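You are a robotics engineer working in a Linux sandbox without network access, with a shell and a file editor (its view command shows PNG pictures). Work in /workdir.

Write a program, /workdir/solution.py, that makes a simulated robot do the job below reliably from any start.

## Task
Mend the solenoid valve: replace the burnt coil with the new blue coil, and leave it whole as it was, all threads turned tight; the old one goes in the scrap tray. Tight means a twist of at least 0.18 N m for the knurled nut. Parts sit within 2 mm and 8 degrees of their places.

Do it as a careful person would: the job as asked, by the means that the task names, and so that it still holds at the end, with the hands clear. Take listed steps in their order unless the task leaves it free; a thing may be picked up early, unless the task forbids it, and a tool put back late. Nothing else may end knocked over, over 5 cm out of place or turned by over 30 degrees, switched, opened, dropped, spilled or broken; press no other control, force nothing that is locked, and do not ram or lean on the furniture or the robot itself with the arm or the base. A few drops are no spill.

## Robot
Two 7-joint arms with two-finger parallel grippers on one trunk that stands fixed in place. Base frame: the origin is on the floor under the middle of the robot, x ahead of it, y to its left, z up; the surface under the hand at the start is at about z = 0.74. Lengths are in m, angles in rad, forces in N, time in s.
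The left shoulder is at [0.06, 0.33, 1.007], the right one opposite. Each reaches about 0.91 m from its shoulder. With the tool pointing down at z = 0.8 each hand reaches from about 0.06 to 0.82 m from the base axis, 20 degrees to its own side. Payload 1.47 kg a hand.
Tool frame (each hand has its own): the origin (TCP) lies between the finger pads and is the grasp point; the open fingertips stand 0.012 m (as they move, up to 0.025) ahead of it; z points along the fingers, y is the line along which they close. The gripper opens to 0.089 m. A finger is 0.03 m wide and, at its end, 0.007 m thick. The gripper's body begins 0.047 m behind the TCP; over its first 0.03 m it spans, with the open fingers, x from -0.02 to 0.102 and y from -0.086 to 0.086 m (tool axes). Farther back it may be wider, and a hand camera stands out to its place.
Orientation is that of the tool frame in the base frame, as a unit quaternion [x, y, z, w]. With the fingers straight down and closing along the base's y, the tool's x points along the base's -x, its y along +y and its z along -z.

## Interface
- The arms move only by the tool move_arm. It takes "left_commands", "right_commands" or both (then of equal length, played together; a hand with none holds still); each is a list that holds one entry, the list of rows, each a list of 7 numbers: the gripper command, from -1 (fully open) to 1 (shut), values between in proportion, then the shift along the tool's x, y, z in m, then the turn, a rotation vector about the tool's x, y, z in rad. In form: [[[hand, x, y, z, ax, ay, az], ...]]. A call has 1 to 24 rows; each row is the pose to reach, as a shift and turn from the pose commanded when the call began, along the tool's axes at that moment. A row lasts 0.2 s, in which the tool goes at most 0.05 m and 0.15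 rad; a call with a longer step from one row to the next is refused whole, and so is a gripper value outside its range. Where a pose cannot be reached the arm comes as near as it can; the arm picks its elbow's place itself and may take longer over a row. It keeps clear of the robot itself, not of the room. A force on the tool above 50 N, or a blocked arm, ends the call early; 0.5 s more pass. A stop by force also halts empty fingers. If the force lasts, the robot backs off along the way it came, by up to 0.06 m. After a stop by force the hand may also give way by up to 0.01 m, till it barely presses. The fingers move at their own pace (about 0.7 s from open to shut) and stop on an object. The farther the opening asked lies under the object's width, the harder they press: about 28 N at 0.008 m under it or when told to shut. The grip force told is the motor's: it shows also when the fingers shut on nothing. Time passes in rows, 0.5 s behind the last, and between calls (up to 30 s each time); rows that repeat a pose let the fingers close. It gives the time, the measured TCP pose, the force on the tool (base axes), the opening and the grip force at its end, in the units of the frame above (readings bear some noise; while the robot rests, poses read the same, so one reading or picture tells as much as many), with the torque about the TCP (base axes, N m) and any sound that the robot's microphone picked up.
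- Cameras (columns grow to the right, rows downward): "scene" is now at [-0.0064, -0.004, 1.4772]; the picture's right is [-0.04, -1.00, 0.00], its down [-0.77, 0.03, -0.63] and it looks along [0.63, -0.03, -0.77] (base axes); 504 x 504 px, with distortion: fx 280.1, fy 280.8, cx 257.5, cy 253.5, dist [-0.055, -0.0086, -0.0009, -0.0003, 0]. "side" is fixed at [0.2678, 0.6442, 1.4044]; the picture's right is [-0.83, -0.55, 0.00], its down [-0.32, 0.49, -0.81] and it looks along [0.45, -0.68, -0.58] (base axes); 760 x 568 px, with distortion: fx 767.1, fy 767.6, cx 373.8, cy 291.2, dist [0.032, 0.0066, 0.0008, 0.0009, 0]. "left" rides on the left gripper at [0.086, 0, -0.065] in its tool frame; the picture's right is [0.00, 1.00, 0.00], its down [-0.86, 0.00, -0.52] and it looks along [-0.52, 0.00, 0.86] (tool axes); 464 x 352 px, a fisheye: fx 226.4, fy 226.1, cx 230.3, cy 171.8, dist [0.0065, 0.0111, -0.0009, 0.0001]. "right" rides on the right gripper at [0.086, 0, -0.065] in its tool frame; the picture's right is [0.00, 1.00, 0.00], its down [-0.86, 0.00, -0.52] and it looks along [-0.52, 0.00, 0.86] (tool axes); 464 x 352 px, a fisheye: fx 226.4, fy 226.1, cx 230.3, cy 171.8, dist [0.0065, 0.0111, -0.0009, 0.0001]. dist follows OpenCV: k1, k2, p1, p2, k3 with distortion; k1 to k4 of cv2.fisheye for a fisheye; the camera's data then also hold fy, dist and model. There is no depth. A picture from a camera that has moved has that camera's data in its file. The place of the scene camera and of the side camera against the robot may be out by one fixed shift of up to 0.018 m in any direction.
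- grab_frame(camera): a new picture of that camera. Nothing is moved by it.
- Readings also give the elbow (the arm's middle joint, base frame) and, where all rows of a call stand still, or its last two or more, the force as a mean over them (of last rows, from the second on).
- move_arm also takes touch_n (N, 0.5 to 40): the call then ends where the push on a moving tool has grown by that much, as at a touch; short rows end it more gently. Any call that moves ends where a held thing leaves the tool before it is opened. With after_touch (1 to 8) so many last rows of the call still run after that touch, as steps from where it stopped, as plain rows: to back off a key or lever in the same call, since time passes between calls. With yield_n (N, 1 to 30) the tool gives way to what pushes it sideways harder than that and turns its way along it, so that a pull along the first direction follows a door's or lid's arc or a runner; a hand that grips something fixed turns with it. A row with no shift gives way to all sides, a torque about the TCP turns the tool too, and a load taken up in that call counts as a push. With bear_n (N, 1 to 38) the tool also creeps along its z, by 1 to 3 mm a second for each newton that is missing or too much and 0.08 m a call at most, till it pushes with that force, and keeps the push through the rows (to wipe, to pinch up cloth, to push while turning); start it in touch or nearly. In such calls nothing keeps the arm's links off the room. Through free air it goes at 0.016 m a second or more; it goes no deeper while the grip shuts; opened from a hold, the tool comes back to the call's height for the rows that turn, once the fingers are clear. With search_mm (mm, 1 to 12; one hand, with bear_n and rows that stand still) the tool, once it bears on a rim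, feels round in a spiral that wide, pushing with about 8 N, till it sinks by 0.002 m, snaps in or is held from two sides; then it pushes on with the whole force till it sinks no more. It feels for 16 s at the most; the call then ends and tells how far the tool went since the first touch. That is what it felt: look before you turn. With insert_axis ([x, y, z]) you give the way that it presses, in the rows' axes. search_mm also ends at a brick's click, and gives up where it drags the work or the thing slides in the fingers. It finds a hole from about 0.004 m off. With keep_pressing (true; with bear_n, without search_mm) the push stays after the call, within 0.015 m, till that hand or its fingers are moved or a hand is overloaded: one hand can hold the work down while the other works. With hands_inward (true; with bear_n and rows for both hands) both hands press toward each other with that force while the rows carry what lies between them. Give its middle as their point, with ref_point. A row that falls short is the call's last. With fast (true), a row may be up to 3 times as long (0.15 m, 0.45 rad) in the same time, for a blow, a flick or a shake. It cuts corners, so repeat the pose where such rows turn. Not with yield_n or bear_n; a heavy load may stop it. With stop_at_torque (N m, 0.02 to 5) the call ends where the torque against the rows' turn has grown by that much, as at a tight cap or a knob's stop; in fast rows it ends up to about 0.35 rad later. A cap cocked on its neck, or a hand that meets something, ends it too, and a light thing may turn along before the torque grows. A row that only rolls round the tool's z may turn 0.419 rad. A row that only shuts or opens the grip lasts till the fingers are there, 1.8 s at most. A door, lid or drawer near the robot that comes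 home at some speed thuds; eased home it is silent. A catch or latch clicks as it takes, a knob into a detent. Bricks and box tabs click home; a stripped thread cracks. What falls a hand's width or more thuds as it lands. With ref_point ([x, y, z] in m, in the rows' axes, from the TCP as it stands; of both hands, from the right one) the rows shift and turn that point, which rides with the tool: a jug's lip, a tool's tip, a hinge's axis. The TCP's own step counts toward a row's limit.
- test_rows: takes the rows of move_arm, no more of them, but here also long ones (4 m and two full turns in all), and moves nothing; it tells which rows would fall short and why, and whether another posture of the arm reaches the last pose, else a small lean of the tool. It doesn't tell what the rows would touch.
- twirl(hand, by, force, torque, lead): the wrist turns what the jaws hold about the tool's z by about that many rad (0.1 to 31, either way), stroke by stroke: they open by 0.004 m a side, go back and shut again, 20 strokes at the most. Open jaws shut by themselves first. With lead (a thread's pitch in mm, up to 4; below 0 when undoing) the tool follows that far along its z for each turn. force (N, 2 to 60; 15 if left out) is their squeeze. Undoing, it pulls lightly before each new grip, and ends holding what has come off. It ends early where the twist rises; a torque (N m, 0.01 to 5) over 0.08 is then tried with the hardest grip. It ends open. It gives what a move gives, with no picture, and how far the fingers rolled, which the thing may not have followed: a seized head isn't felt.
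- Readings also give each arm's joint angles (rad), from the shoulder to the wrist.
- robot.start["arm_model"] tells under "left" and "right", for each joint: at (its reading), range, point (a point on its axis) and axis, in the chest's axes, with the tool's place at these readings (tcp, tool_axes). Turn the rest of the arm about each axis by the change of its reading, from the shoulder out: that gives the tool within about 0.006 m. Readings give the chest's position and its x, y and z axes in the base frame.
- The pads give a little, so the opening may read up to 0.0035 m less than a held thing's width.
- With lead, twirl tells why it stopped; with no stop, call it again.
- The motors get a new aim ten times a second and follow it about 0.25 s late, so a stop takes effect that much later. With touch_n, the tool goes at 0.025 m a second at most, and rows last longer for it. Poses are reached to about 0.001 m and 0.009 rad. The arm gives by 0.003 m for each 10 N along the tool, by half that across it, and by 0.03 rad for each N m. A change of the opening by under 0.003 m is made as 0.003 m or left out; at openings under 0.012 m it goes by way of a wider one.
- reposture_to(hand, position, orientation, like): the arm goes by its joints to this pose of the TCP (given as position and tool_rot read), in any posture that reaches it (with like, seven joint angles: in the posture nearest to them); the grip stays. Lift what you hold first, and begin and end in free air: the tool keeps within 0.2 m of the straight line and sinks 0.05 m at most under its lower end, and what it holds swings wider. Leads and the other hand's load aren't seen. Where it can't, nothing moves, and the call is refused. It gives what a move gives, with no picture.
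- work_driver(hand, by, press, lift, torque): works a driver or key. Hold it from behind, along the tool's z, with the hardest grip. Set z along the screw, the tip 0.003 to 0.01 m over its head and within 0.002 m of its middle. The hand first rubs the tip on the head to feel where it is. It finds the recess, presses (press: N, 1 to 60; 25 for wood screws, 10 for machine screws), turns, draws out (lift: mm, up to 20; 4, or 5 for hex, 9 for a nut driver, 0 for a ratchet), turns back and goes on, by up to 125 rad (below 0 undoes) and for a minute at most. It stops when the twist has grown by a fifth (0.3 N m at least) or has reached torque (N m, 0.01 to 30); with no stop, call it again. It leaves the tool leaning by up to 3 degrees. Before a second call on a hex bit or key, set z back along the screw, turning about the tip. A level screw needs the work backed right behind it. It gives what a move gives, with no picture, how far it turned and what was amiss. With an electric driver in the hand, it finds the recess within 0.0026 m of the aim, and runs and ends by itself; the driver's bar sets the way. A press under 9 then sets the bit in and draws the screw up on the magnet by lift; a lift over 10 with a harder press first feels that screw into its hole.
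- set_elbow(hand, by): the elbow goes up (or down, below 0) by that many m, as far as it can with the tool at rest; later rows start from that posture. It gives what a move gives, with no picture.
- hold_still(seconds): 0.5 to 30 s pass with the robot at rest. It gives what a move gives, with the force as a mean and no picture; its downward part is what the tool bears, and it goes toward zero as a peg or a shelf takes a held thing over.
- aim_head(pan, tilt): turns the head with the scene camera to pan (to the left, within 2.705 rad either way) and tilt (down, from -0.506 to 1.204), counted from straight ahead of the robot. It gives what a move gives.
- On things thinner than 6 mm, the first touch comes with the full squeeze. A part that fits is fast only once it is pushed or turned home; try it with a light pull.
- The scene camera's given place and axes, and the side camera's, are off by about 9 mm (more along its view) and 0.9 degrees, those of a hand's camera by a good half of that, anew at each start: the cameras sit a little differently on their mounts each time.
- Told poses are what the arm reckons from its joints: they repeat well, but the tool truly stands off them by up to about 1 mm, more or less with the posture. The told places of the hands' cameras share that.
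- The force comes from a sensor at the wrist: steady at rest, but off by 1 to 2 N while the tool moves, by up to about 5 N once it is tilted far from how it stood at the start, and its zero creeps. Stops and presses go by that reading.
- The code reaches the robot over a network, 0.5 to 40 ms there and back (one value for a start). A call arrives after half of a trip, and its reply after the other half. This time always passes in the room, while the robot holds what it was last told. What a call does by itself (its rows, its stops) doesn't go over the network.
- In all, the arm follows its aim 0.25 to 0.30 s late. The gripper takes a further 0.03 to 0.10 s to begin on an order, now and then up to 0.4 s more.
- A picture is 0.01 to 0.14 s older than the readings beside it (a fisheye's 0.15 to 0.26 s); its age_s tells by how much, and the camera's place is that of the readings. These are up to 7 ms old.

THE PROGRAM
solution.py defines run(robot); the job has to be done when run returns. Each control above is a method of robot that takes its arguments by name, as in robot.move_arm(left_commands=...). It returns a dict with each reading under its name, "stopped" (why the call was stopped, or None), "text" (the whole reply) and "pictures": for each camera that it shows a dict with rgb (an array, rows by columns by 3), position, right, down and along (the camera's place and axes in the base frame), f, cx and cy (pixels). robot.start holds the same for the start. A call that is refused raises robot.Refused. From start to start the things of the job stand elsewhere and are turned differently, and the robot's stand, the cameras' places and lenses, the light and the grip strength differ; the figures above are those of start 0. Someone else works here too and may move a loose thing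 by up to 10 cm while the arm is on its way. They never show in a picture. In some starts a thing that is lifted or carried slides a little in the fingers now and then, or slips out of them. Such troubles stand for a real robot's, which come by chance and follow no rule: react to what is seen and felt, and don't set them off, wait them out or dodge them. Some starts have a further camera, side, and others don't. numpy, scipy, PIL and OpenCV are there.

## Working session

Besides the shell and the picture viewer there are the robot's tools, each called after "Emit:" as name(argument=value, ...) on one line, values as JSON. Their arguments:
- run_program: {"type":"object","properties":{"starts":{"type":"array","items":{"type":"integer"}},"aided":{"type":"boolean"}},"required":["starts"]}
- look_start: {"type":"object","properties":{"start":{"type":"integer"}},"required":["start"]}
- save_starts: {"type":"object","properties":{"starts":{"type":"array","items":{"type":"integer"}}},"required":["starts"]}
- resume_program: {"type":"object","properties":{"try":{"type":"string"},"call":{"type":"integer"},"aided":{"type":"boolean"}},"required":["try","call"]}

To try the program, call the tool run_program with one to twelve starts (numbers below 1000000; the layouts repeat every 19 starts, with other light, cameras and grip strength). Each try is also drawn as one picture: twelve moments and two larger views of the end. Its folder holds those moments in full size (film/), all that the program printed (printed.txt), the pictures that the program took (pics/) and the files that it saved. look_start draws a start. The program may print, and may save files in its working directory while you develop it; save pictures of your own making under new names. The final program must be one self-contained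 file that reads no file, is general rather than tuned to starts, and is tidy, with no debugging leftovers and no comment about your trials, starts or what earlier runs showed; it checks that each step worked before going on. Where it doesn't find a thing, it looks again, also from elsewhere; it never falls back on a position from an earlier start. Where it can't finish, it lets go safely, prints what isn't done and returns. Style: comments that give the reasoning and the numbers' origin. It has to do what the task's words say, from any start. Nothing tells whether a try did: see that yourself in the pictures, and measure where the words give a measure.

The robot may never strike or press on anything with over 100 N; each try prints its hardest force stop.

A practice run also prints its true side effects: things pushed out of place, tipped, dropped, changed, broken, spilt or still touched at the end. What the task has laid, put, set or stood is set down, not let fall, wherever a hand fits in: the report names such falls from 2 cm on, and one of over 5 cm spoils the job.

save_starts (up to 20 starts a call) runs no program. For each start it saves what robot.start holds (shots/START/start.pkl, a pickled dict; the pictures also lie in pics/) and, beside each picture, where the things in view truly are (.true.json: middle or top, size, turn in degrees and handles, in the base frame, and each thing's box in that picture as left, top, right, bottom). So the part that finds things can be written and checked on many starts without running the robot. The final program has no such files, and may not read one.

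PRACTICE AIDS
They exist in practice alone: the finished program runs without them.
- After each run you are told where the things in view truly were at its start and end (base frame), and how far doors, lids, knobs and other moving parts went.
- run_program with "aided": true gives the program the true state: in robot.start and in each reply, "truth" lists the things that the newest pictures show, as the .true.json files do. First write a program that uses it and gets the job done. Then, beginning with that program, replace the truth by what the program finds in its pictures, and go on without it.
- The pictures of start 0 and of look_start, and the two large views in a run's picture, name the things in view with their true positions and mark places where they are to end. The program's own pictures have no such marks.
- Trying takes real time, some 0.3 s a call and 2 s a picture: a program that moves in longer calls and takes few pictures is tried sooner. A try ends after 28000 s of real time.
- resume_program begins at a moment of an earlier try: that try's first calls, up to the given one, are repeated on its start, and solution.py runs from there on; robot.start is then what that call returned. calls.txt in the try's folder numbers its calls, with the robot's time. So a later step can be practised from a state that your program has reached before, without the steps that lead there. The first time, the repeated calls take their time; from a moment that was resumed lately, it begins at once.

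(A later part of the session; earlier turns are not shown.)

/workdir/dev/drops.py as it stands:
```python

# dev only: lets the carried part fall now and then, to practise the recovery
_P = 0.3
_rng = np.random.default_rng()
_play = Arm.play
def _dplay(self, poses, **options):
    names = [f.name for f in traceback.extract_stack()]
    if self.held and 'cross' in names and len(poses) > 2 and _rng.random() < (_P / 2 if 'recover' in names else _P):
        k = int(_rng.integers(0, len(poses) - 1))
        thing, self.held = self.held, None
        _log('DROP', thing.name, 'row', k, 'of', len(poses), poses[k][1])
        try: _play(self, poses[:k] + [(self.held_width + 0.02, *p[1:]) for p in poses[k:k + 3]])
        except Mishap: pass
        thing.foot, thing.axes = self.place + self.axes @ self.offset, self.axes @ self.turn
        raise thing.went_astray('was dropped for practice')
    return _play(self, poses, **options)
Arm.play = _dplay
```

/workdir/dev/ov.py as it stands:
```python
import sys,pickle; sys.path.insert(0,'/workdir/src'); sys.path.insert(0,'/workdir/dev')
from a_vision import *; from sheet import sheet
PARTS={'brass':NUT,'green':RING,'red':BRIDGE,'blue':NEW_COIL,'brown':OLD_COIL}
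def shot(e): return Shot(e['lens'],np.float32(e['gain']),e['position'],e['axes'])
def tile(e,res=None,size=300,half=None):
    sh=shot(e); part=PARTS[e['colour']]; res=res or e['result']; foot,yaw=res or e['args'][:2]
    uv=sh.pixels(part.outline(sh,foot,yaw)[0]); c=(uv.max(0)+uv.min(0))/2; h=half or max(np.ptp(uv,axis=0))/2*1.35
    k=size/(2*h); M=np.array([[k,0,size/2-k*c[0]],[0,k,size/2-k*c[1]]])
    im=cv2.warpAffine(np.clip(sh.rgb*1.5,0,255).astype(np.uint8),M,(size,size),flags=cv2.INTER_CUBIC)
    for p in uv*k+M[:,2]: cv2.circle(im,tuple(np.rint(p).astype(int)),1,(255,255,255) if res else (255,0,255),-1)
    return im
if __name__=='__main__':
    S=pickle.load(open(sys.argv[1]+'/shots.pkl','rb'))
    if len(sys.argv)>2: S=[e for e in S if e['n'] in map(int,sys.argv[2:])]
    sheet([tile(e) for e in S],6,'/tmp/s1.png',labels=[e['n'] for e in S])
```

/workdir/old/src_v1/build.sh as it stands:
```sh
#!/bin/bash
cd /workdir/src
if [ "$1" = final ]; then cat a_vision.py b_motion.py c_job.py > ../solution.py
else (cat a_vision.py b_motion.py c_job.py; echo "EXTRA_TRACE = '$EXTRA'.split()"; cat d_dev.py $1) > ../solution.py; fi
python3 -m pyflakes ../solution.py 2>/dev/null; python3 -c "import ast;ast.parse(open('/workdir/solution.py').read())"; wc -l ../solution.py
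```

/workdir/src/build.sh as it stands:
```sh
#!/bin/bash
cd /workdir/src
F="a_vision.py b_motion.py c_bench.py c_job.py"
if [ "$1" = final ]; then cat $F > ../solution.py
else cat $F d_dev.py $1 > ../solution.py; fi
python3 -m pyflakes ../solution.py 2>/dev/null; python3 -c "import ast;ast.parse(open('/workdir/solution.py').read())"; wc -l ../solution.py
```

```bash
cd /workdir; sed -n 270,530p src/c_job.py
```

```text
    """The work on the valve."""

    def worker(self, thing):
        """The arm for a part's seat: the nearer one to the valve, if it reaches."""
        place = at_height(self.seat(self.arms[0], thing)[0], self.table + STUD_TOP + 0.055)
        return self.arms[0] if self.arms[0].stretch(place) <= REACH else self.nearest(place)

    def bring(self, arm, foot, yaw):
        """Brings the held part's foot to a place just over the studs, with the hand at that yaw."""
        thing = arm.held
        self.travel(arm, foot + 0.01 * UP - hand_axes(yaw) @ arm.offset, yaw)
        seen = thing.part.measure_height(arm.look(), thing.foot, thing.yaw)
        if seen and abs(seen.foot[2] - thing.foot[2]) > 0.0015:  # it has slid down in the fingers
            thing.foot = at_height(thing.foot, seen.foot[2])
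            arm.attach(thing)
        arm.settle(foot - hand_axes(yaw) @ arm.offset, arm.yaw)

    def turn_held(self, arm, by, rows, **options):
        """Turns the held part about its own axis, wherever that is in the fingers."""
        foot = arm.held.foot
        return arm.play([(arm.opening, foot - hand_axes(yaw) @ arm.offset, yaw, 0.0) for yaw in np.linspace(arm.yaw, arm.yaw + by, rows + 1)[1:]],
                        **options)

    def find_slot(self, arm, seat):
        """The coil's connector has to go between two lugs, 8 mm high, with 1.5 degrees of play each way.
        It is swung to and fro on them, bearing lightly, until it sinks."""
        for way in np.repeat([1, -1, 1], [5, 15, 20]):
            if arm.held.foot[2] < seat[2] + 0.005:
                return
            self.turn_held(arm, way * 1.25 * DEGREE, 3, bear_n=4)

    def fit(self, arm, seat, yaw):
        """Lowers the held part over the studs to its seat. Where it sticks, the hand presses and gives way."""
        thing = arm.held
        self.bring(arm, at_height(seat, self.table + STUD_TOP + 0.005), yaw)
        for _ in range(4):
            arm.rise(seat[2] - 0.005 - thing.foot[2], 5)
            if thing.foot[2] > seat[2] + 0.001:
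                arm.move(arm.place, rest=7, bear_n=8, yield_n=1)
            if thing.foot[2] < seat[2] + 0.0025:
                return
            if thing.part is NEW_COIL and thing.foot[2] < seat[2] + 0.012:
                self.find_slot(arm, seat)
            else:
                arm.move(arm.place, rest=1, bear_n=8, search_mm=4)
        self.lift(arm)
        raise Mishap(f'the {thing.name} does not go onto the stem')

    # ------------------------------------------------------------------------------ threads

    def reach_for_nut(self, nut):
        """Brings the open fingers round a nut that is on its stud; returns the arm."""
        arm = self.worker(nut)
        nut.foot = at_height(self.seat(arm, nut)[0], nut.foot[2])
        self.reach_for(nut, self.plain_grasp(arm, NUT, self.nut_yaw(arm)))
        return arm

    def stroke(self, arm, nut, turn, **options):
        """Opens, swings back, grips the nut and turns it, following its thread. Returns the force
        before the grip, and whether the twist ended the turn."""
        def rows(opening, start, end, count):
            return [(opening, step[:3], step[3], 0.0) for step in np.linspace(start, end, count + 1)[1:]]

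        grasp = self.plain_grasp(arm, NUT, self.nut_yaw(arm) - turn / 2)
        here, back = (np.r_[nut.foot + grasp.offset, yaw] for yaw in (arm.yaw, grasp.yaw))
        arm.play(rows(arm.opening, here, here, 1) + rows(grasp.opening, here, here, 1) + rows(grasp.opening, here, back, 4))
        force = arm.read('ft_force')
        self.pinch(arm, nut, NUT.width)
        stopped = arm.play(rows(arm.opening, back, back + [0, 0, PITCH * turn / (2 * PI), turn], 10 if options else 4), **options)
        nut.foot = nut.foot + PITCH * (arm.yaw - grasp.yaw) / (2 * PI) * UP
        return force, stopped

    def comes_off(self, arm, force):
        """Pulls 3 mm on a gripped nut: a thread answers with 5 to 8 N, a free nut with under 1 N."""
        arm.move(arm.place + 0.003 * UP, rest=2)
        return np.linalg.norm(arm.read('ft_force') - force) < 2.5

    def remove_nut(self, nut):
        if nut.seated:
            arm = self.reach_for_nut(nut)
            # Its six turns take 27 strokes.
            if not any(self.comes_off(arm, self.stroke(arm, nut, STROKE)[0]) for _ in range(45)):
                raise Stuck('a nut does not come off')
            nut.foot = nut.foot + 0.003 * UP
            self.pinch(arm, nut, NUT.width)
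            arm.attach(nut)
            self.lift(arm)
            self.put_aside(arm)

    def start_nut(self, nut):
        """Presses a nut on its stud, turns it, and lets go only once a pull shows that the thread has caught.

        It catches from about 2 mm off, so further tries are made that far to each side.
        """
        arm = self.worker(nut)
        top, yaw = at_height(self.seat(arm, nut)[0], self.table + STUD_TOP), self.nut_yaw(arm) + STROKE / 2
        self.fetch(nut, [arm], top + 0.01 * UP)
        for aside in 0.0015 * np.array([(0, 0, 0), (0, 0, 0), (1, 0, 0), (-1, 0, 0), (0, 1, 0), (0, -1, 0)]):
            self.bring(arm, top + aside + 0.004 * UP, yaw)
            force = arm.read('ft_force')
            arm.rise(-0.012, 5)
            arm.move(arm.place - 0.001 * UP)
            self.turn_held(arm, -STROKE, 12, stop_at_torque=0.2)
            if not self.comes_off(arm, force):
                arm.move(arm.place - 0.002 * UP)
                self.let_go(arm)
                nut.foot, nut.seated = top - 0.001 * UP, True
                return
        raise Mishap('the nut does not catch its thread')

    def install_nut(self, nut):
        """Turns a nut down its stud until it meets the bridge."""
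        if not nut.seated:
            self.start_nut(nut)
        arm = self.reach_for_nut(nut)
        for _ in range(40):
            if self.stroke(arm, nut, -STROKE, stop_at_torque=0.1)[1] and nut.foot[2] < self.table + NUT_SEAT + 0.0025:
                nut.foot[2] = self.table + NUT_SEAT
                return self.open_and_rise(arm)
        raise nut.went_astray('does not come down on the bridge')

    def tighten(self, nut):
        """Turns a seated nut in steps of 0.03 rad, each of which adds some 0.03 N m, until it is tight.

        The knurl makes the twist chatter by 0.03 N m, so three readings in a row are averaged.
        Where the pads slip first, the nut is gripped anew, and then less is accepted.
        """
        arm = self.reach_for_nut(nut)
        place, middle, free = arm.place, self.nut_yaw(arm), arm.opening
        for grips, enough in enumerate(np.linspace(TWIST, LEAST_TWIST, 4)):
            arm.move(place, middle + STROKE / 2 - 0.06 * grips, rest=1)  # a new grip meets other teeth
            zero, felt = arm.read('ft_torque')[2], [0.0, 0.0, 0.0]
            self.pinch(arm, nut, NUT.width)
            while np.mean(felt[-3:]) < enough and arm.yaw > middle - STROKE / 2:
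                arm.move(place, arm.yaw - 0.03)
                felt.append(arm.read('ft_torque')[2] - zero)
            arm.grip(free)
            if np.mean(felt[-3:]) >= enough:
                arm.move(place, middle)
                return self.open_and_rise(arm)
        raise Mishap('the nut does not get tight')

    # ------------------------------------------------------------------------------ the other steps

    def find_new_coil(self):
        """Finds it before anything is taken apart."""
        if self.new_coil not in self.things:
            places = next(filter(None, (self.candidates(self.new_coil, shot) for shot in self.sweep())), None)
            if not places:
                raise Stuck('the new coil was not found')
            self.new_coil.foot = places[0]
            self.things.append(self.new_coil)
        self.locate(self.new_coil, self.nearest(self.new_coil.foot))

    def take_off(self, thing, arms, goal=None):
        """As fetch, for a part that may still be on the valve; each arm has its own idea of where that is."""
        if thing.seated:
            grasp = self.plan(thing, arms, goal) or self.plan(thing, self.arms)
            if grasp:
                thing.stand(*self.seat(grasp.arm, thing))
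        return self.fetch(thing, arms, goal)

    def remove(self, thing):
        if thing.seated:
            self.put_aside(self.take_off(thing, [self.worker(thing)]).arm)

    def scrap(self):
        coil = self.old_coil
        if not self.in_tray(coil):
            floor = at_height(self.tray[0], self.table + TRAY_FLOOR)
            grasp = self.take_off(coil, self.arms, floor)
            done = self.set_down(grasp.arm, floor, self.end_yaw(self.heights(), grasp, coil, floor)[1])
            if not done:
                self.put_aside(grasp.arm)
            self.find_tray(grasp.arm)
            if not self.in_tray(coil):
                raise Mishap('the scrap tray is no longer where it was seen')

    def install(self, thing):
        if not thing.seated:
            arm = self.worker(thing)
            seat, yaw = self.seat(arm, thing)
            grasp = self.fetch(thing, [arm], seat, yaw)
            _, hand_yaw = self.end_yaw(self.heights(), grasp, thing, seat, yaw)
            if hand_yaw is None:
                raise Mishap(f'the {thing.name} has turned in the fingers')
            self.fit(arm, seat, hand_yaw)
            self.let_go(arm)
            arm.grip(arm.opening + 0.02)
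            if not self.check_seat(arm, thing):
                raise thing.went_astray('does not sit right')

    def open_and_rise(self, arm):
        arm.grip(min(arm.read('grip_width') + 0.006, WIDEST))
        arm.rise(0.04, 8)

    def back_off(self):
        """Sets down what is held, and raises an empty hand."""
        for arm in self.arms:
            if arm.held:
                thing = arm.held
                self.put_aside(arm)
                thing.lost = True  # it may have turned in the fingers
            elif not arm.parked:
                self.open_and_rise(arm)

    def attempt(self, step):
        """Does a step. After a mishap, all is first brought back to a known state."""
        for tries in range(TRIES):
            try:
                if tries:
                    self.back_off()
                for arm in self.arms:
                    if abs(arm.read('joint angles')[2]) > 0.45 and self.things:  # the elbow drifts out of the arm's plane
                        self.park(arm)
                for thing in self.things:
                    if thing.lost:
                        self.recover(thing)
                return step()
            except Mishap as mishap:
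                print(f'Trying again: {mishap}.')
                reason = mishap
        raise Stuck(reason)

    def steps(self):
        """What is to be done, in order. The parts are only known once the first step is done."""
        return [('find the valve', self.survey),
                ('find the scrap tray', self.find_tray),
                ('find the new coil', self.find_new_coil),
                ('take off the first nut', lambda: self.remove_nut(self.nuts[0])),
                ('take off the second nut', lambda: self.remove_nut(self.nuts[1])),
                ('take off the bridge', lambda: self.remove(self.bridge)),
                ('take off the seal ring', lambda: self.remove(self.ring)),
                ('put the burnt coil in the scrap tray', self.scrap),
                ('fit the new coil', lambda: self.install(self.new_coil)),
                ('fit the seal ring', lambda: self.install(self.ring)),
                ('fit the bridge', lambda: self.install(self.bridge)),
                ('screw on the first nut', lambda: self.install_nut(self.nuts[0])),
                ('screw on the second nut', lambda: self.install_nut(self.nuts[1])),
                ('tighten the first nut', lambda: self.tighten(self.nuts[0])),
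                ('tighten the second nut', lambda: self.tighten(self.nuts[1]))]


def run(robot):
    job = Job(robot)
    steps = job.steps()
    try:
        while steps:
            job.attempt(steps[0][1])
            steps.pop(0)
        print('The valve is mended.')
    except (Stuck, robot.Refused) as reason:
        print(f'Stopped, because {reason}. Not done: {"; ".join(words for words, _ in steps)}.')
    try:
        job.back_off()
        for arm in job.arms:
            job.park(arm)
    except (Mishap, Stuck, robot.Refused) as reason:
        print(f'The hands could not be cleared: {reason}.')
```

```bash
cd /workdir; cat src/d_dev.py; cat dev/lg.sh dev/pv.py dev/slides.py
```

```text
# ===== development logging (not part of the final program)
import functools, pickle, traceback, time
_F = open('dev.txt', 'w', buffering=1)
_state = dict(depth=0, truth={}, n=0, clock=0)
np.set_printoptions(precision=4, suppress=True, linewidth=250)
_KEY = {'nut': 'knurled nut', 'bridge': 'clamp bridge', 'seal ring': 'ring', 'burnt coil': 'burnt coil', 'new coil': 'blue coil'}
def _s(x):
    if isinstance(x, Arm): return x.side[0].upper()
    if isinstance(x, Thing): return x.name
    if isinstance(x, (Shot, dict)): return type(x).__name__
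    if isinstance(x, (list, tuple)): return '(' + ' '.join(map(_s, x[:6])) + ')'
    if isinstance(x, np.ndarray): return str(x.ravel()[:6])
    if isinstance(x, (float, np.floating)): return '%.4f' % x
    if callable(x): return 'fn'
    return str(x)
def _log(*a): print(' ' * _state['depth'] + ' '.join(map(str, a)), file=_F)
def _trace(cls, name, after=None):
    f = getattr(cls, name)
    @functools.wraps(f)
    def g(self, *a, **k):
        _log(f"[{_state['n']} t{_state['clock']:.0f}]", name, *map(_s, a), *[f'{x}={_s(y)}' for x, y in k.items()])
        _state['depth'] += 1
        try:
            r = f(self, *a, **k)
            if r is not None or after: _log('->', _s(r) if r is not None else '', after(self, *a) if after else '')
            return r
        except (Mishap, Stuck) as e:
            if not hasattr(e, 'told'): _log('!!', type(e).__name__, e); e.told = 1
            raise
        finally: _state['depth'] -= 1
    setattr(cls, name, g)
def _true(thing):
    c = [x for x in _state['truth'] or [] if _KEY[thing.name] in x['name']]
    if not c: return None
    x = min(c, key=lambda x: np.linalg.norm(np.array(x['centre']) - thing.points().mean(0)))
    coil = 'coil' in thing.name
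    yaw = np.radians(x['yaw'] - 90 * coil)
    return np.array(x['centre']) - thing.part.points[:, 2].max() / 2 * UP - coil * 0.0065 * heading(yaw), yaw, x.get('tilt'), x['centre']
def _err(thing):
    t = _true(thing)
    me = f'{thing.name} {thing.foot} yaw {thing.yaw / DEGREE:.0f} lean {np.degrees(np.arccos(np.clip(thing.axes[2, 2], -1, 1))):.0f}'
    return me + (f' ERR {np.round((thing.foot - t[0]) * 1000, 1)} dyaw {wrap(thing.yaw - t[1]) / DEGREE:.0f} TRUE {t[3]} tilt {t[2]}' if t else ' no truth')
for _n in 'survey learn_camera find_new_coil fetch take put_aside set_down fit remove_nut start_nut tighten remove scrap install install_nut back_off plan overview reach_for shift recover blobs find_slot'.split():
    _trace(Job, _n)
_trace(Job, 'find_tray', lambda j, *a: f"TRAY {j.tray[0]} {j.tray[1] / DEGREE:.0f} {[(x['centre'], x['yaw']) for x in _state['truth'] or [] if x['name'] == 'scrap tray'][:1]}")
_trace(Job, 'feel_height', lambda j, a: j.table)
_trace(Job, 'map_valve', lambda j, *a: (j.ring.shares, j.facing, [(a.side, a.stems[:, :2].ravel()) for a in j.arms]))
_trace(Job, 'locate', lambda j, t, *a: _err(t))
_trace(Job, 'search', lambda j, t, *a: 'FOUND ' + _err(t))
_trace(Job, 'check_seat', lambda j, a, t: 'SEAT ' + _err(t))
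_trace(Arm, 'rise', lambda a, *r: f"{a.read('position')} F {a.read('ft_force')} q2 {a.read('joint angles')[2]}")
_look = Arm.look
def _l(self):
    r = _look(self)
    if self.held and (t := _true(self.held)):
        _log(f"HELD {self.held.name} {np.round(self.offset * 1000, 1)} TRUE {np.round((t[0] - self.place) @ self.axes * 1000, 1)} dyaw {wrap(self.held.yaw - t[1]) / DEGREE:.0f} tilt {t[2]}")
    return r
Arm.look = _l
_attach = Arm.attach
def _at(self, thing):
    _attach(self, thing); _log(f"ATTACH {thing.name} {np.round(self.offset * 1000, 1)} yaw {thing.yaw / DEGREE:.0f} w {self.held_width} f {self.read('finger_force')}")
Arm.attach = _at
_refine, _search, _find_pose = Part.refine, Part.search, Part.find_pose
def _r(self, *a):
    r = _refine(self, *a); _state['q'] = r[0]; return r
def _se(self, *a):
    r = _search(self, *a); _state['s'] = r[0]; return r
_poses, _shots = [], []
def _pack(shot): return dict(lens=shot.lens, gain=(shot.rgb.sum((0, 1)) / shot.lens['rgb'].sum((0, 1))), position=shot.position, axes=shot.axes)
def _fp(self, shots, middle):
    t = time.time(); r = _find_pose(self, shots, middle)
    _log('pose', self.colour, 'pic', _state.get('pic'), middle, '-> %.2f' % r[0], r[1], 'up', r[2][:, 2], '%.1fs' % (time.time() - t))
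    _poses.append(dict(colour=self.colour, n=_state.get('pic'), shots=list(map(_pack, shots)), middle=middle, result=r, truth=_state['truth']))
    return r
Part.refine, Part.search, Part.find_pose = _r, _se, _fp
_measure = Part.measure
def _m(self, shot, *a, **k):
    r = _measure(self, shot, *a, **k)
    if _state.get('cal') is None:
        _log('m', self.colour + '*' * (self is UPTURNED_NUT), 'pic', _state.get('pic'), 'at', a[0], '-> %.2f %.2f' % (_state['s'], _state['q']), r and (f'{np.round((r.foot - a[0])[:2] * 1000, 1)} {wrap(r.yaw - a[1]) / DEGREE:.0f}'))
        _shots.append(dict(_pack(shot), colour=self.colour, n=_state.get('pic'), args=a, result=r and tuple(r[:2]), truth=_state['truth'], by=[f.name for f in traceback.extract_stack() if f.name not in ('g', '_m', '<genexpr>')][-2:]))
    return r
Part.measure = _m
_cal = Arm.calibrate
def _c(self, *a):
    _state['cal'] = 1
    r = _cal(self, *a); _state['cal'] = None
    _log('cal', len(a[0]), r); return r
Arm.calibrate = _c
class _Proxy:
    def __init__(s, robot): s._r = robot; s.start = robot.start; s.Refused = robot.Refused
    def __getattr__(s, name):
        def call(**k):
            _state['n'] += 1
            try: r = getattr(s._r, name)(**k)
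            except s.Refused as e:
                _log('REFUSED', name, e); raise
            _state['clock'] = r.get('clock', _state['clock'])
            if name == 'grab_frame': _state['truth'] = r.get('truth'); _state['pic'] = _state['n']
            side = 'left' if 'left_commands' in k else 'right'
            if r.get('stopped') and 'changed by as much' not in r['stopped']: _log('STOP', _state['n'], r['stopped'][:110], r.get(side + '_position'))
            if 'yield_n' in k or 'search_mm' in k: _log('SEARCH' if 'search_mm' in k else 'PRESS', _state['n'], r[side + '_position'], r[side + '_ft_force'])
            for line in r.get('text', '').split('\n'):
                if any(w in line for w in ('sound', 'heard', 'thud', 'crack', 'click', 'short')): _log('TEXT', _state['n'], line[:160])
            if name == 'move_arm' and any(f.name == 'tighten' for f in traceback.extract_stack()):
                print(_state['n'], r[side + '_joint angles'][6], r[side + '_ft_torque'][2], r[side + '_grip_width'], r[side + '_finger_force'], file=_T)
            return r
        return call
_T = open('torque.txt', 'w', buffering=1)
_attempt = Job.attempt
def _a(self, step):
    robot = self.robot
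    _state['step'] = _state.get('step', -1) + 1
    if hasattr(self, 'new_coil') and not any(a.held for a in self.arms):
        def plain(o):
            if isinstance(o, (Arm, Thing)): return (type(o).__name__, id(o), {k: plain(v) for k, v in o.__dict__.items() if k not in ('reading', 'robot')})
            if isinstance(o, Part): return ('Part', [k for k, v in globals().items() if v is o][0])
            if isinstance(o, list): return [plain(x) for x in o]
            if isinstance(o, np.ndarray) and o.size > 1000 and o.dtype == float: return o.astype(np.float16)
            return o
        pickle.dump(dict(step=_state['step'], state={k: plain(v) for k, v in self.__dict__.items() if k != 'robot'}), open(f"state_{_state['n']}.pkl", 'wb'))
    _log('STEP', _state['step'], 'at call', _state['n'])
    return _attempt(self, step)
Job.attempt = _a
def _load(path):
    saved, made = pickle.load(open(path, 'rb')), {}
    def full(o):
        if isinstance(o, list): return [full(x) for x in o]
        if isinstance(o, np.ndarray) and o.dtype == np.float16: return o.astype(float)
        if isinstance(o, tuple) and isinstance(o[0], str):
            if o[0] == 'Part': return globals()[o[1]]
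            if o[1] not in made:
                made[o[1]] = x = object.__new__(globals()[o[0]]); x.__dict__.update({k: full(v) for k, v in o[2].items()})
            return made[o[1]]
        return o
    return saved['step'], {k: full(v) for k, v in saved['state'].items()}
def _resume(path, last=99, extra=None):
    step, state = _load(path)
    def init(self, robot):
        self.__dict__.update(state)
        self.robot = robot
        reading = robot.hold_still(seconds=0.5)
        for a in self.arms: a.robot, a.reading = robot, reading; a.rebase()
    Job.__init__ = init
    steps = Job.steps
    Job.steps = lambda self: (extra(self) if extra else []) + steps(self)[step:last + 1]
    _state['step'] = step - 1
_tighten = Job.tighten
def _t(self, nut):
    def ny():
        self.robot.grab_frame(camera='scene'); t = _true(nut); return t and t[1] / DEGREE
    a = ny(); _tighten(self, nut); b = ny()
    _log('TIGHT turned', a is not None and b is not None and round(wrap((a - b) * DEGREE) / DEGREE))
Job.tighten = _t
_run = run
def run(robot):
    try: _run(_Proxy(robot))
    except Exception:
        _log(traceback.format_exc()); raise
    finally:
        pickle.dump(_shots, open('shots.pkl', 'wb')); pickle.dump(_poses, open('poses.pkl', 'wb'))
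#!/bin/bash
# compact view of a dev log
f=$1; shift
grep -v -e ' cal ' -e '\] plan' -e '\] lift' -e 'force on the tool changed' -e '\] let_go' -e '-> Shot' -e '\] take' -e '-> True $' -e '-> ((dict' -e '-> [LR] $' $f | sed -e 's/  */ /g' -e 's/\b0\.\([0-9]\)/.\1/g' -e 's/^ //' | awk '/^->/{printf " %s",$0; next} {printf "\n%s",$0}' | cut -c1-${W:-230}
import sys,pickle,glob; sys.path.insert(0,'/workdir/src'); sys.path.insert(0,'/workdir/dev')
from a_vision import *; from sheet import sheet
from ov import shot, PARTS
def tiles(e,res=None,size=220):
    part=PARTS[e['colour']]; _,foot,axes=res or e['result']; out=[]
    for s in e['shots']:
        sh=shot(s); mid=foot+axes@part.middle; c=sh.pixels(mid); h=sh.lens['f']*(part.radius+.012)/np.linalg.norm(mid-sh.position)
        k=size/(2*h); M=np.array([[k,0,size/2-k*c[0]],[0,k,size/2-k*c[1]]])
        rgb=cv2.warpAffine(sh.rgb,M,(size,size),flags=cv2.INTER_CUBIC); im=np.clip(rgb*1.5,0,255).astype(np.uint8)
        cv2.drawContours(im,cv2.findContours(matches(np.maximum(rgb,0),part.colour).astype(np.uint8),cv2.RETR_LIST,cv2.CHAIN_APPROX_NONE)[0],-1,(255,0,255),1)
        for so in part.solids: cv2.polylines(im,[cv2.convexHull(np.int32(sh.pixels(foot+so@axes.T)*k+M[:,2]))],True,(255,255,255),1)
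        out.append(im)
    return out
if __name__=='__main__':
    T,L=[],[]
    for a in sys.argv[1:]:
        d,*ns=a.split(':')
        for e in pickle.load(open(d+'/poses.pkl','rb')):
            if not ns or str(e['n']) in ns: t=tiles(e); T+=t; L+=[e['n']]*len(t)
    sheet(T,8,'/tmp/s1.png',labels=L)
import sys,re,glob,numpy as np
for f in sys.argv[1:]:
    L=open(f+'/dev.txt').read().split('\n')
    for i,l in enumerate(L):
        m=re.match(r'\s*HELD (.*?) \[(.*?)\] TRUE \[(.*?)\] dyaw (\S+) tilt (\S+)',l)
        if m:
            e=np.array(m[2].split(),float)-np.array(m[3].split(),float)
            if abs(e).max()>2.6 or float(m[5])>2: print(f[5:],i,l.strip())
```

```bash
cd /workdir; src/build.sh /workdir/dev/drops.py
```

```text
1669 ../solution.py
```

Emit:
run_program(starts=[2008,2009,2010,2011,2012,2013,2014,2015], aided=true)

```text
start 2008: the program ran to its end; ended at 1730 s after 1185 calls; force stops 0; side effects: none; picture: runs/038_start2008/film.png
truly, at the start (base frame, m): grey coil middle [0.62, 0.251, 0.801], turned -90.0 degrees; blue coil middle [0.689, 0.129, 0.761], turned 160.0 degrees; clamp bridge middle [0.627, 0.215, 0.838], turned -90.0 degrees; knurled nut middle [0.627, 0.251, 0.84], turned -90.0 degrees; knurled nut middle [0.627, 0.179, 0.84], turned -90.0 degrees; burnt coil middle [0.62, 0.179, 0.801], turned -90.0 degrees; scrap tray inside top [0.584, -0.07, 0.744], turned -52.0 degrees; ribbed parts board middle [0.627, 0.445, 0.75], turned -90.0 degrees; scrap tray middle [0.584, -0.07, 0.755], turned -52.0 degrees
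truly, at the end (base frame, m): grey coil middle [0.62, 0.251, 0.801], turned -90.0 degrees; blue coil middle [0.621, 0.179, 0.801], turned -90.0 degrees; clamp bridge middle [0.627, 0.216, 0.838], turned -90.0 degrees; knurled nut middle [0.627, 0.251, 0.84], turned -9.0 degrees; knurled nut middle [0.627, 0.179, 0.84], turned -77.0 degrees; burnt coil middle [0.579, -0.069, 0.765], turned -105.0 degrees; scrap tray inside top [0.584, -0.07, 0.744], turned -52.0 degrees; ribbed parts board middle [0.627, 0.445, 0.75], turned -90.0 degrees; scrap tray middle [0.584, -0.07, 0.755], turned -52.0 degrees
Trying again: the nut was dropped for practice.
Trying again: the nut was dropped for practice.
Trying again: the bridge is no longer where it was seen.
Trying again: the bridge was dropped for practice.
Trying again: the bridge was dropped for practice.
Trying again: the nut was dropped for practice.
The valve is mended.

start 2009: the program ran to its end; ended at 1285 s after 898 calls; force stops 0; side effects: none; picture: runs/038_start2009/film.png
truly, at the start (base frame, m): grey coil middle [0.57, 0.151, 0.801], turned -90.0 degrees; blue coil middle [0.698, -0.036, 0.761], turned 155.0 degrees; clamp bridge middle [0.577, 0.115, 0.838], turned -90.0 degrees; knurled nut middle [0.577, 0.151, 0.84], turned -90.0 degrees; knurled nut middle [0.577, 0.079, 0.84], turned -90.0 degrees; burnt coil middle [0.57, 0.079, 0.801], turned -90.0 degrees; scrap tray inside top [0.618, -0.178, 0.744], turned -88.0 degrees; ribbed parts board middle [0.577, 0.345, 0.75], turned -90.0 degrees; scrap tray middle [0.618, -0.178, 0.755], turned -88.0 degrees
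truly, at the end (base frame, m): grey coil middle [0.57, 0.151, 0.801], turned -90.0 degrees; blue coil middle [0.57, 0.079, 0.801], turned -89.0 degrees; clamp bridge middle [0.578, 0.115, 0.838], turned -90.0 degrees; knurled nut middle [0.577, 0.151, 0.84], turned 43.0 degrees; knurled nut middle [0.577, 0.079, 0.84], turned -17.0 degrees; burnt coil middle [0.612, -0.175, 0.765], turned -120.0 degrees; scrap tray inside top [0.618, -0.178, 0.744], turned -88.0 degrees; ribbed parts board middle [0.577, 0.345, 0.75], turned -90.0 degrees; scrap tray middle [0.618, -0.178, 0.755], turned -88.0 degrees
Trying again: the bridge was dropped for practice.
The valve is mended.

start 2010: the program ran to its end; ended at 1600 s after 1155 calls; force stops 0; side effects: none; picture: runs/038_start2010/film.png
truly, at the start (base frame, m): grey coil middle [0.57, 0.201, 0.801], turned -90.0 degrees; blue coil middle [0.614, 0.003, 0.761], turned -108.0 degrees; clamp bridge middle [0.577, 0.165, 0.838], turned -90.0 degrees; knurled nut middle [0.577, 0.201, 0.84], turned -90.0 degrees; knurled nut middle [0.577, 0.129, 0.84], turned -90.0 degrees; burnt coil middle [0.57, 0.129, 0.801], turned -90.0 degrees; scrap tray inside top [0.433, 0.013, 0.744], turned 71.0 degrees; scrap tray middle [0.433, 0.013, 0.755], turned 71.0 degrees; ribbed parts board middle [0.577, 0.395, 0.75], turned -90.0 degrees
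truly, at the end (base frame, m): grey coil middle [0.57, 0.201, 0.801], turned -90.0 degrees; blue coil middle [0.57, 0.129, 0.801], turned -91.0 degrees; clamp bridge middle [0.577, 0.165, 0.838], turned -90.0 degrees; knurled nut middle [0.577, 0.201, 0.84], turned -45.0 degrees; knurled nut middle [0.577, 0.129, 0.84], turned -84.0 degrees; burnt coil middle [0.43, 0.014, 0.765], turned -120.0 degrees; scrap tray inside top [0.432, 0.013, 0.744], turned 71.0 degrees; ribbed parts board middle [0.577, 0.395, 0.75], turned -90.0 degrees
Trying again: the nut was dropped for practice.
Trying again: the nut was dropped for practice.
Trying again: the new coil was dropped for practice.
Trying again: the new coil slipped out of the fingers.
Trying again: the new coil slipped out of the fingers.
Trying again: the new coil was dropped for practice.
Trying again: the new coil was dropped for practice.
The valve is mended.

start 2011: the program ran to its end; ended at 1806 s after 1278 calls; force stops 0; side effects: none; picture: runs/038_start2011/film.png
truly, at the start (base frame, m): grey coil middle [0.67, 0.251, 0.801], turned -90.0 degrees; blue coil middle [0.665, 0.058, 0.761], turned 102.0 degrees; clamp bridge middle [0.677, 0.215, 0.838], turned -90.0 degrees; knurled nut middle [0.677, 0.251, 0.84], turned -90.0 degrees; knurled nut middle [0.677, 0.179, 0.84], turned -90.0 degrees; burnt coil middle [0.67, 0.179, 0.801], turned -90.0 degrees; scrap tray inside top [0.617, -0.091, 0.744], turned -101.0 degrees; scrap tray middle [0.617, -0.091, 0.755], turned -101.0 degrees; valve leaflet middle [0.858, 0.113, 0.873], turned -87.0 degrees
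truly, at the end (base frame, m): grey coil middle [0.67, 0.251, 0.801], turned -90.0 degrees; blue coil middle [0.671, 0.179, 0.801], turned -91.0 degrees; clamp bridge middle [0.677, 0.216, 0.838], turned -91.0 degrees; knurled nut middle [0.677, 0.251, 0.84], turned -111.0 degrees; knurled nut middle [0.677, 0.179, 0.84], turned -33.0 degrees; burnt coil middle [0.611, -0.089, 0.765], turned -105.0 degrees; scrap tray inside top [0.617, -0.091, 0.744], turned -101.0 degrees; ribbed parts board middle [0.677, 0.445, 0.75], turned -90.0 degrees; scrap tray middle [0.617, -0.091, 0.755], turned -101.0 degrees
Trying again: the new coil was dropped for practice.
Trying again: the new coil was dropped for practice.
Trying again: the new coil was dropped for practice.
Trying again: the seal ring was dropped for practice.
Trying again: the bridge was dropped for practice.
Trying again: the bridge was dropped for practice.
Trying again: the nut was dropped for practice.
The valve is mended.

start 2012: the program ran to its end; ended at 775 s after 549 calls; force stops 0; side effects: none; picture: runs/038_start2012/film.png
truly, at the start (base frame, m): grey coil middle [0.57, 0.151, 0.801], turned -90.0 degrees; blue coil middle [0.639, 0.017, 0.761], turned -108.0 degrees; clamp bridge middle [0.577, 0.115, 0.838], turned -90.0 degrees; knurled nut middle [0.577, 0.151, 0.84], turned -90.0 degrees; knurled nut middle [0.577, 0.079, 0.84], turned -90.0 degrees; burnt coil middle [0.57, 0.079, 0.801], turned -90.0 degrees; scrap tray inside top [0.468, -0.074, 0.744], turned -119.0 degrees; scrap tray middle [0.468, -0.074, 0.755], turned -119.0 degrees
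truly, at the end (base frame, m): grey coil middle [0.57, 0.151, 0.801], turned -90.0 degrees; blue coil middle [0.805, -0.004, 0.76], turned 118.0 degrees; seal ring middle [0.577, 0.151, 0.824], turned -90.0 degrees; seal ring middle [0.439, 0.32, 0.742], turned -61.0 degrees; clamp bridge middle [0.361, 0.081, 0.751], turned -108.0 degrees; knurled nut middle [0.43, 0.249, 0.748], turned -3.0 degrees; knurled nut middle [0.419, 0.18, 0.748], turned -83.0 degrees; burnt coil middle [0.469, -0.072, 0.765], turned -105.0 degrees; scrap tray inside top [0.468, -0.074, 0.744], turned -119.0 degrees; ribbed parts board middle [0.577, 0.345, 0.75], turned -90.0 degrees; scrap tray middle [0.468, -0.074, 0.755], turned -119.0 degrees
Trying again: the new coil was dropped for practice.
Trying again: the new coil was dropped for practice.
Stopped, because the new coil was not found. Not done: fit the new coil; fit the seal ring; fit the bridge; screw on the first nut; screw on the second nut; tighten the first nut; tighten the second nut.

start 2013: the program ran to its end; ended at 1833 s after 1274 calls; force stops 0; side effects: none; picture: runs/038_start2013/film.png
truly, at the start (base frame, m): grey coil middle [0.62, 0.101, 0.801], turned -90.0 degrees; blue coil middle [0.713, 0.046, 0.761], turned -30.0 degrees; clamp bridge middle [0.627, 0.065, 0.838], turned -90.0 degrees; knurled nut middle [0.627, 0.101, 0.84], turned -90.0 degrees; knurled nut middle [0.627, 0.029, 0.84], turned -90.0 degrees; burnt coil middle [0.62, 0.029, 0.801], turned -90.0 degrees; scrap tray inside top [0.475, -0.105, 0.744], turned -57.0 degrees; scrap tray middle [0.475, -0.105, 0.755], turned -57.0 degrees; ribbed parts board middle [0.627, 0.295, 0.75], turned -90.0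 degrees
truly, at the end (base frame, m): grey coil middle [0.62, 0.101, 0.801], turned -90.0 degrees; blue coil middle [0.621, 0.029, 0.801], turned -90.0 degrees; clamp bridge middle [0.627, 0.065, 0.838], turned -90.0 degrees; knurled nut middle [0.627, 0.101, 0.84], turned 79.0 degrees; knurled nut middle [0.627, 0.029, 0.84], turned -154.0 degrees; burnt coil middle [0.473, -0.104, 0.765], turned -105.0 degrees; scrap tray inside top [0.475, -0.105, 0.744], turned -57.0 degrees; ribbed parts board middle [0.627, 0.295, 0.75], turned -90.0 degrees; scrap tray middle [0.475, -0.105, 0.755], turned -57.0 degrees
Trying again: the nut slipped out of the fingers.
Trying again: the seal ring was dropped for practice.
Trying again: the seal ring was dropped for practice.
Trying again: the nut was dropped for practice.
Trying again: the nut was dropped for practice.
The valve is mended.

start 2014: the program ran to its end; ended at 1746 s after 1236 calls; force stops 0; side effects: valve nut1 on the floor; picture: runs/038_start2014/film.png
truly, at the start (base frame, m): grey coil middle [0.62, 0.151, 0.801], turned -90.0 degrees; blue coil middle [0.716, 0.081, 0.761], turned 28.0 degrees; clamp bridge middle [0.627, 0.115, 0.838], turned -90.0 degrees; knurled nut middle [0.627, 0.151, 0.84], turned -90.0 degrees; knurled nut middle [0.627, 0.079, 0.84], turned -90.0 degrees; burnt coil middle [0.62, 0.079, 0.801], turned -90.0 degrees; scrap tray inside top [0.61, -0.075, 0.744], turned -111.0 degrees; scrap tray middle [0.61, -0.075, 0.755], turned -111.0 degrees
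truly, at the end (base frame, m): grey coil middle [0.62, 0.151, 0.801], turned -90.0 degrees; blue coil middle [0.621, 0.079, 0.801], turned -89.0 degrees; clamp bridge middle [0.628, 0.115, 0.838], turned -90.0 degrees; knurled nut middle [0.509, 0.071, 0.748], turned -169.0 degrees; knurled nut middle [0.821, 1.162, 0.008], turned -17.0 degrees; burnt coil middle [0.607, -0.076, 0.765], turned -90.0 degrees; scrap tray inside top [0.61, -0.075, 0.744], turned -111.0 degrees; ribbed parts board middle [0.627, 0.345, 0.75], turned -90.0 degrees; scrap tray middle [0.61, -0.075, 0.755], turned -111.0 degrees
Trying again: the nut was dropped for practice.
Trying again: the nut was dropped for practice.
Trying again: the nut slipped out of the fingers.
Trying again: the nut was dropped for practice.
Trying again: the nut was dropped for practice.
Trying again: the bridge was dropped for practice.
Trying again: the seal ring was dropped for practice.
Trying again: the seal ring was dropped for practice.
Trying again: the seal ring was dropped for practice.
Trying again: the seal ring was dropped for practice.
Trying again: the nut was dropped for practice.
Trying again: the nut was dropped for practice.
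Stopped, because the nut was not found. Not done: screw on the first nut; screw on the second nut; tighten the first nut; tighten the second nut.

start 2015: the program ran to its end; ended at 2144 s after 1461 calls; force stops 0; side effects: none; picture: runs/038_start2015/film.png
truly, at the start (base frame, m): grey coil middle [0.62, 0.201, 0.801], turned -90.0 degrees; blue coil middle [0.687, 0.003, 0.761], turned -109.0 degrees; clamp bridge middle [0.627, 0.165, 0.838], turned -90.0 degrees; knurled nut middle [0.627, 0.201, 0.84], turned -90.0 degrees; knurled nut middle [0.627, 0.129, 0.84], turned -90.0 degrees; burnt coil middle [0.62, 0.129, 0.801], turned -90.0 degrees; scrap tray inside top [0.561, -0.16, 0.744], turned -82.0 degrees; scrap tray middle [0.561, -0.16, 0.755], turned -82.0 degrees
truly, at the end (base frame, m): grey coil middle [0.62, 0.201, 0.801], turned -90.0 degrees; blue coil middle [0.621, 0.13, 0.801], turned -90.0 degrees; clamp bridge middle [0.627, 0.165, 0.838], turned -89.0 degrees; knurled nut middle [0.627, 0.201, 0.84], turned 3.0 degrees; knurled nut middle [0.627, 0.129, 0.84], turned 46.0 degrees; burnt coil middle [0.567, -0.176, 0.765], turned 85.0 degrees; scrap tray inside top [0.561, -0.175, 0.744], turned -86.0 degrees; ribbed parts board middle [0.627, 0.395, 0.75], turned -90.0 degrees; scrap tray middle [0.561, -0.175, 0.755], turned -86.0 degrees
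Trying again: the nut was dropped for practice.
Trying again: the seal ring was dropped for practice.
Trying again: the burnt coil slipped out of the fingers.
Trying again: the burnt coil was dropped for practice.
Trying again: the new coil slipped out of the fingers.
Trying again: the new coil was dropped for practice.
Trying again: the seal ring was dropped for practice.
Trying again: the nut was dropped for practice.
Trying again: the nut was dropped for practice.
Trying again: the nut was dropped for practice.
The valve is mended.
```

```bash
cd /workdir; W=220 dev/lg.sh runs/038_start2012/dev.txt | grep -v "^m " | tail -50; grep -h TRAY runs/038_start*/dev.txt | sed 's/  */ /g' | awk 'NR%4==0' | head -20; python3 dev/slides.py runs/038_start*
```

```text
ATTACH burnt coil [ .4 .8 47.7] yaw 180 w .0384 f 28.1
[370 t511] rise .0680 12 -> False [.5776 .0787 .8964] F [-.2 -.3 -2.2] q2 .278 -> (L 1.0472 .0000 [0. 0. .048] .0390 .0510) 
[371 t514] set_down L [ .4735 -.0725 .7442] .7854
[374 t520] rise .0327 8 -> False [ .4752 -.0731 .8251] F [-.6 -.6 -.4] q2 .375
[375 t522] find_tray L -> TRAY [ .4685 -.0729 .7642] 60 [([.468, -.074, .755], -119.0)]
STEP 8 at call 378
[378 t524] install new coil
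[378 t524] fetch new coil (L) [.5771 .0788 .7802] 3.1351
[378 t524] locate new coil L
[381 t528] reach_for new coil (L .7854 .0000 [0. 0. .048] .0390 .0510)
[390 t538] rise -.0265 3 -> False [.6457 .0142 .7886] F [-.1 -.3 -.2] q2 .298
ATTACH new coil [ .1 -.7 48.6] yaw 161 w .0384 f 27.8
HELD new coil [ .1 -.7 48.6] TRUE [-.5 1.1 48.8] dyaw 0 tilt 0
ATTACH new coil [-.3 -.2 48.6] yaw 158 w .0384 f 27.8
[398 t546] rise .0150 12 -> False [.6445 .015 .8033] F [-.5 -.8 -2.1] q2 .307 -> (L .7885 .0000 [0. 0. .048] .0390 .0510) 
[399 t547] fit L [.5771 .0788 .7802] 1.1621
DROP new coil row 4 of 8 [.6107 .0467 .9038]
!! Mishap the new coil was dropped for practice
[400 t550] back_off
[401 t550] rise .0400 8 -> False [.5771 .0788 .944 ] F [-.7 0. -.2] q2 .312
[402 t553] recover new coil
[402 t553] find_tray R -> TRAY [ .4689 -.0734 .7642] 61 [([.468, -.074, .755], -119.0)]
[407 t561] search new coil
[421 t581] blobs new coil (Shot Shot Shot Shot) [.5771 .0788 .7402] -> () 
[433 t596] blobs new coil (Shot Shot Shot Shot) [.62 .1 .7402] -> ([ .7585 -.0967 .7661]) 
pose blue pic 447 [ .7585 -.0967 .7661] -> .89 [ .7773 -.0863 .7588] up [-.7894 -.6139 0. ] 1.2s -> FOUND new coil [ .7773 -.0863 .7588] yaw -52 lean 90 ERR [ 8.1 13.8 22.8] dyaw 91 TRUE [.764, -.104, .757] tilt 90
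[447 t618] shift new coil
[447 t618] reach_for new coil (R -2.4806 .5236 [.0218 0. .0385] .0390 .0550)
[454 t632] rise -.0335 3 -> False [ .7477 -.1094 .7813] F [-.2 .1 -.1] q2 .15
ATTACH new coil [21.9 .1 38.3] yaw -52 w .038 f 27.4
[460 t640] rise .0150 12 -> False [ .7468 -.11 .796 ] F [ .2 0. -1.8] q2 .141
[461 t641] put_aside R [.45 0. 0. ] -.6981
[461 t641] set_down R [ .32 -.05 .7402] 5.5348 -.6981
DROP new coil row 6 of 24 [ .7281 -.1158 .8839]
TEXT 462 heard: thud
!! Mishap the new coil was dropped for practice
[462 t644] back_off
[463 t645] rise .0400 8 -> False [ .7024 -.1026 .9013] F [ .3 -.3 .1] q2 -.045
[464 t647] recover new coil
[464 t647] find_tray R -> TRAY [ .4684 -.0733 .7642] 61 [([.468, -.074, .755], -119.0)]
[467 t652] search new coil
[479 t668] blobs new coil (Shot Shot Shot Shot) [ .7179 -.0867 .7402] -> () 
[493 t693] blobs new coil (Shot Shot Shot Shot) [.62 .1 .7402] -> () 
[507 t716] blobs new coil (Shot Shot Shot Shot) [ .62 -.2 .7402] -> () 
[519 t732] blobs new coil (Shot Shot Shot Shot) [ .42 -.15 .7402] -> () 
[533 t752] blobs new coil (Shot Shot Shot Shot) [.42 .15 .7402] -> () 
[545 t769] blobs new coil (Shot Shot Shot Shot) [.58 .38 .7402] -> () 
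!! Stuck the new coil was not found
[545 t769] back_off
[546 t770] rise .0400 8 -> False [.5696 .3629 1.0004] F [ .1 -.2 -.8] q2 .738
 -> TRAY [ 0.5845 -0.0688 0.7643] 128 [([0.584, -0.07, 0.755], -52.0)]
 -> TRAY [ 0.5853 -0.0707 0.7643] 129 [([0.584, -0.07, 0.755], -52.0)]
 -> TRAY [0.4349 0.0101 0.7647] 72 []
 -> TRAY [0.434 0.0133 0.7647] 72 [([0.433, 0.013, 0.755], 71.0)]
 -> TRAY [0.4335 0.013 0.7647] 72 [([0.432, 0.013, 0.755], 71.0)]
 -> TRAY [ 0.617 -0.0922 0.7641] 79 [([0.617, -0.091, 0.755], -101.0)]
 -> TRAY [ 0.6165 -0.0908 0.7641] 79 [([0.617, -0.091, 0.755], -101.0)]
 -> TRAY [ 0.4689 -0.0734 0.7642] 61 [([0.468, -0.074, 0.755], -119.0)]
 -> TRAY [ 0.4766 -0.1031 0.7642] 124 [([0.475, -0.105, 0.755], -57.0)]
 -> TRAY [ 0.4762 -0.1042 0.7642] 124 [([0.475, -0.105, 0.755], -57.0)]
 -> TRAY [ 0.6116 -0.0754 0.7639] 68 [([0.61, -0.075, 0.755], -111.0)]
 -> TRAY [ 0.6112 -0.0752 0.7639] 68 [([0.61, -0.075, 0.755], -111.0)]
 -> TRAY [ 0.6115 -0.0744 0.7639] 68 [([0.61, -0.075, 0.755], -111.0)]
 -> TRAY [ 0.5608 -0.1603 0.7645] 98 [([0.561, -0.16, 0.755], -82.0)]
 -> TRAY [ 0.5613 -0.1765 0.7645] 95 [([0.561, -0.175, 0.755], -86.0)]
 -> TRAY [ 0.5619 -0.1757 0.7645] 95 [([0.561, -0.175, 0.755], -86.0)]
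038_start2013 261 HELD seal ring [ 0.3 -0.4 25.4] TRUE [-0.  -0.3 25.1] dyaw 143 tilt 180
038_start2014 425 HELD seal ring [-0.2  0.6 26.5] TRUE [-0.2 -0.1 25.9] dyaw 108 tilt 180
038_start2014 448 HELD seal ring [-0.7 -0.  25.9] TRUE [-1.6 -0.5 25.3] dyaw 108 tilt 180
038_start2015 378 HELD seal ring [-0.1 -0.7 25.3] TRUE [ 0.2 -0.7 25.6] dyaw 137 tilt 180
038_start2015 412 HELD seal ring [ 0.2  0.  25.4] TRUE [ 0.6 -0.1 25.4] dyaw -179 tilt 180
038_start2015 419 HELD seal ring [-0.   0.5 25.4] TRUE [ 0.4 -0.3 26.4] dyaw -179 tilt 180
```

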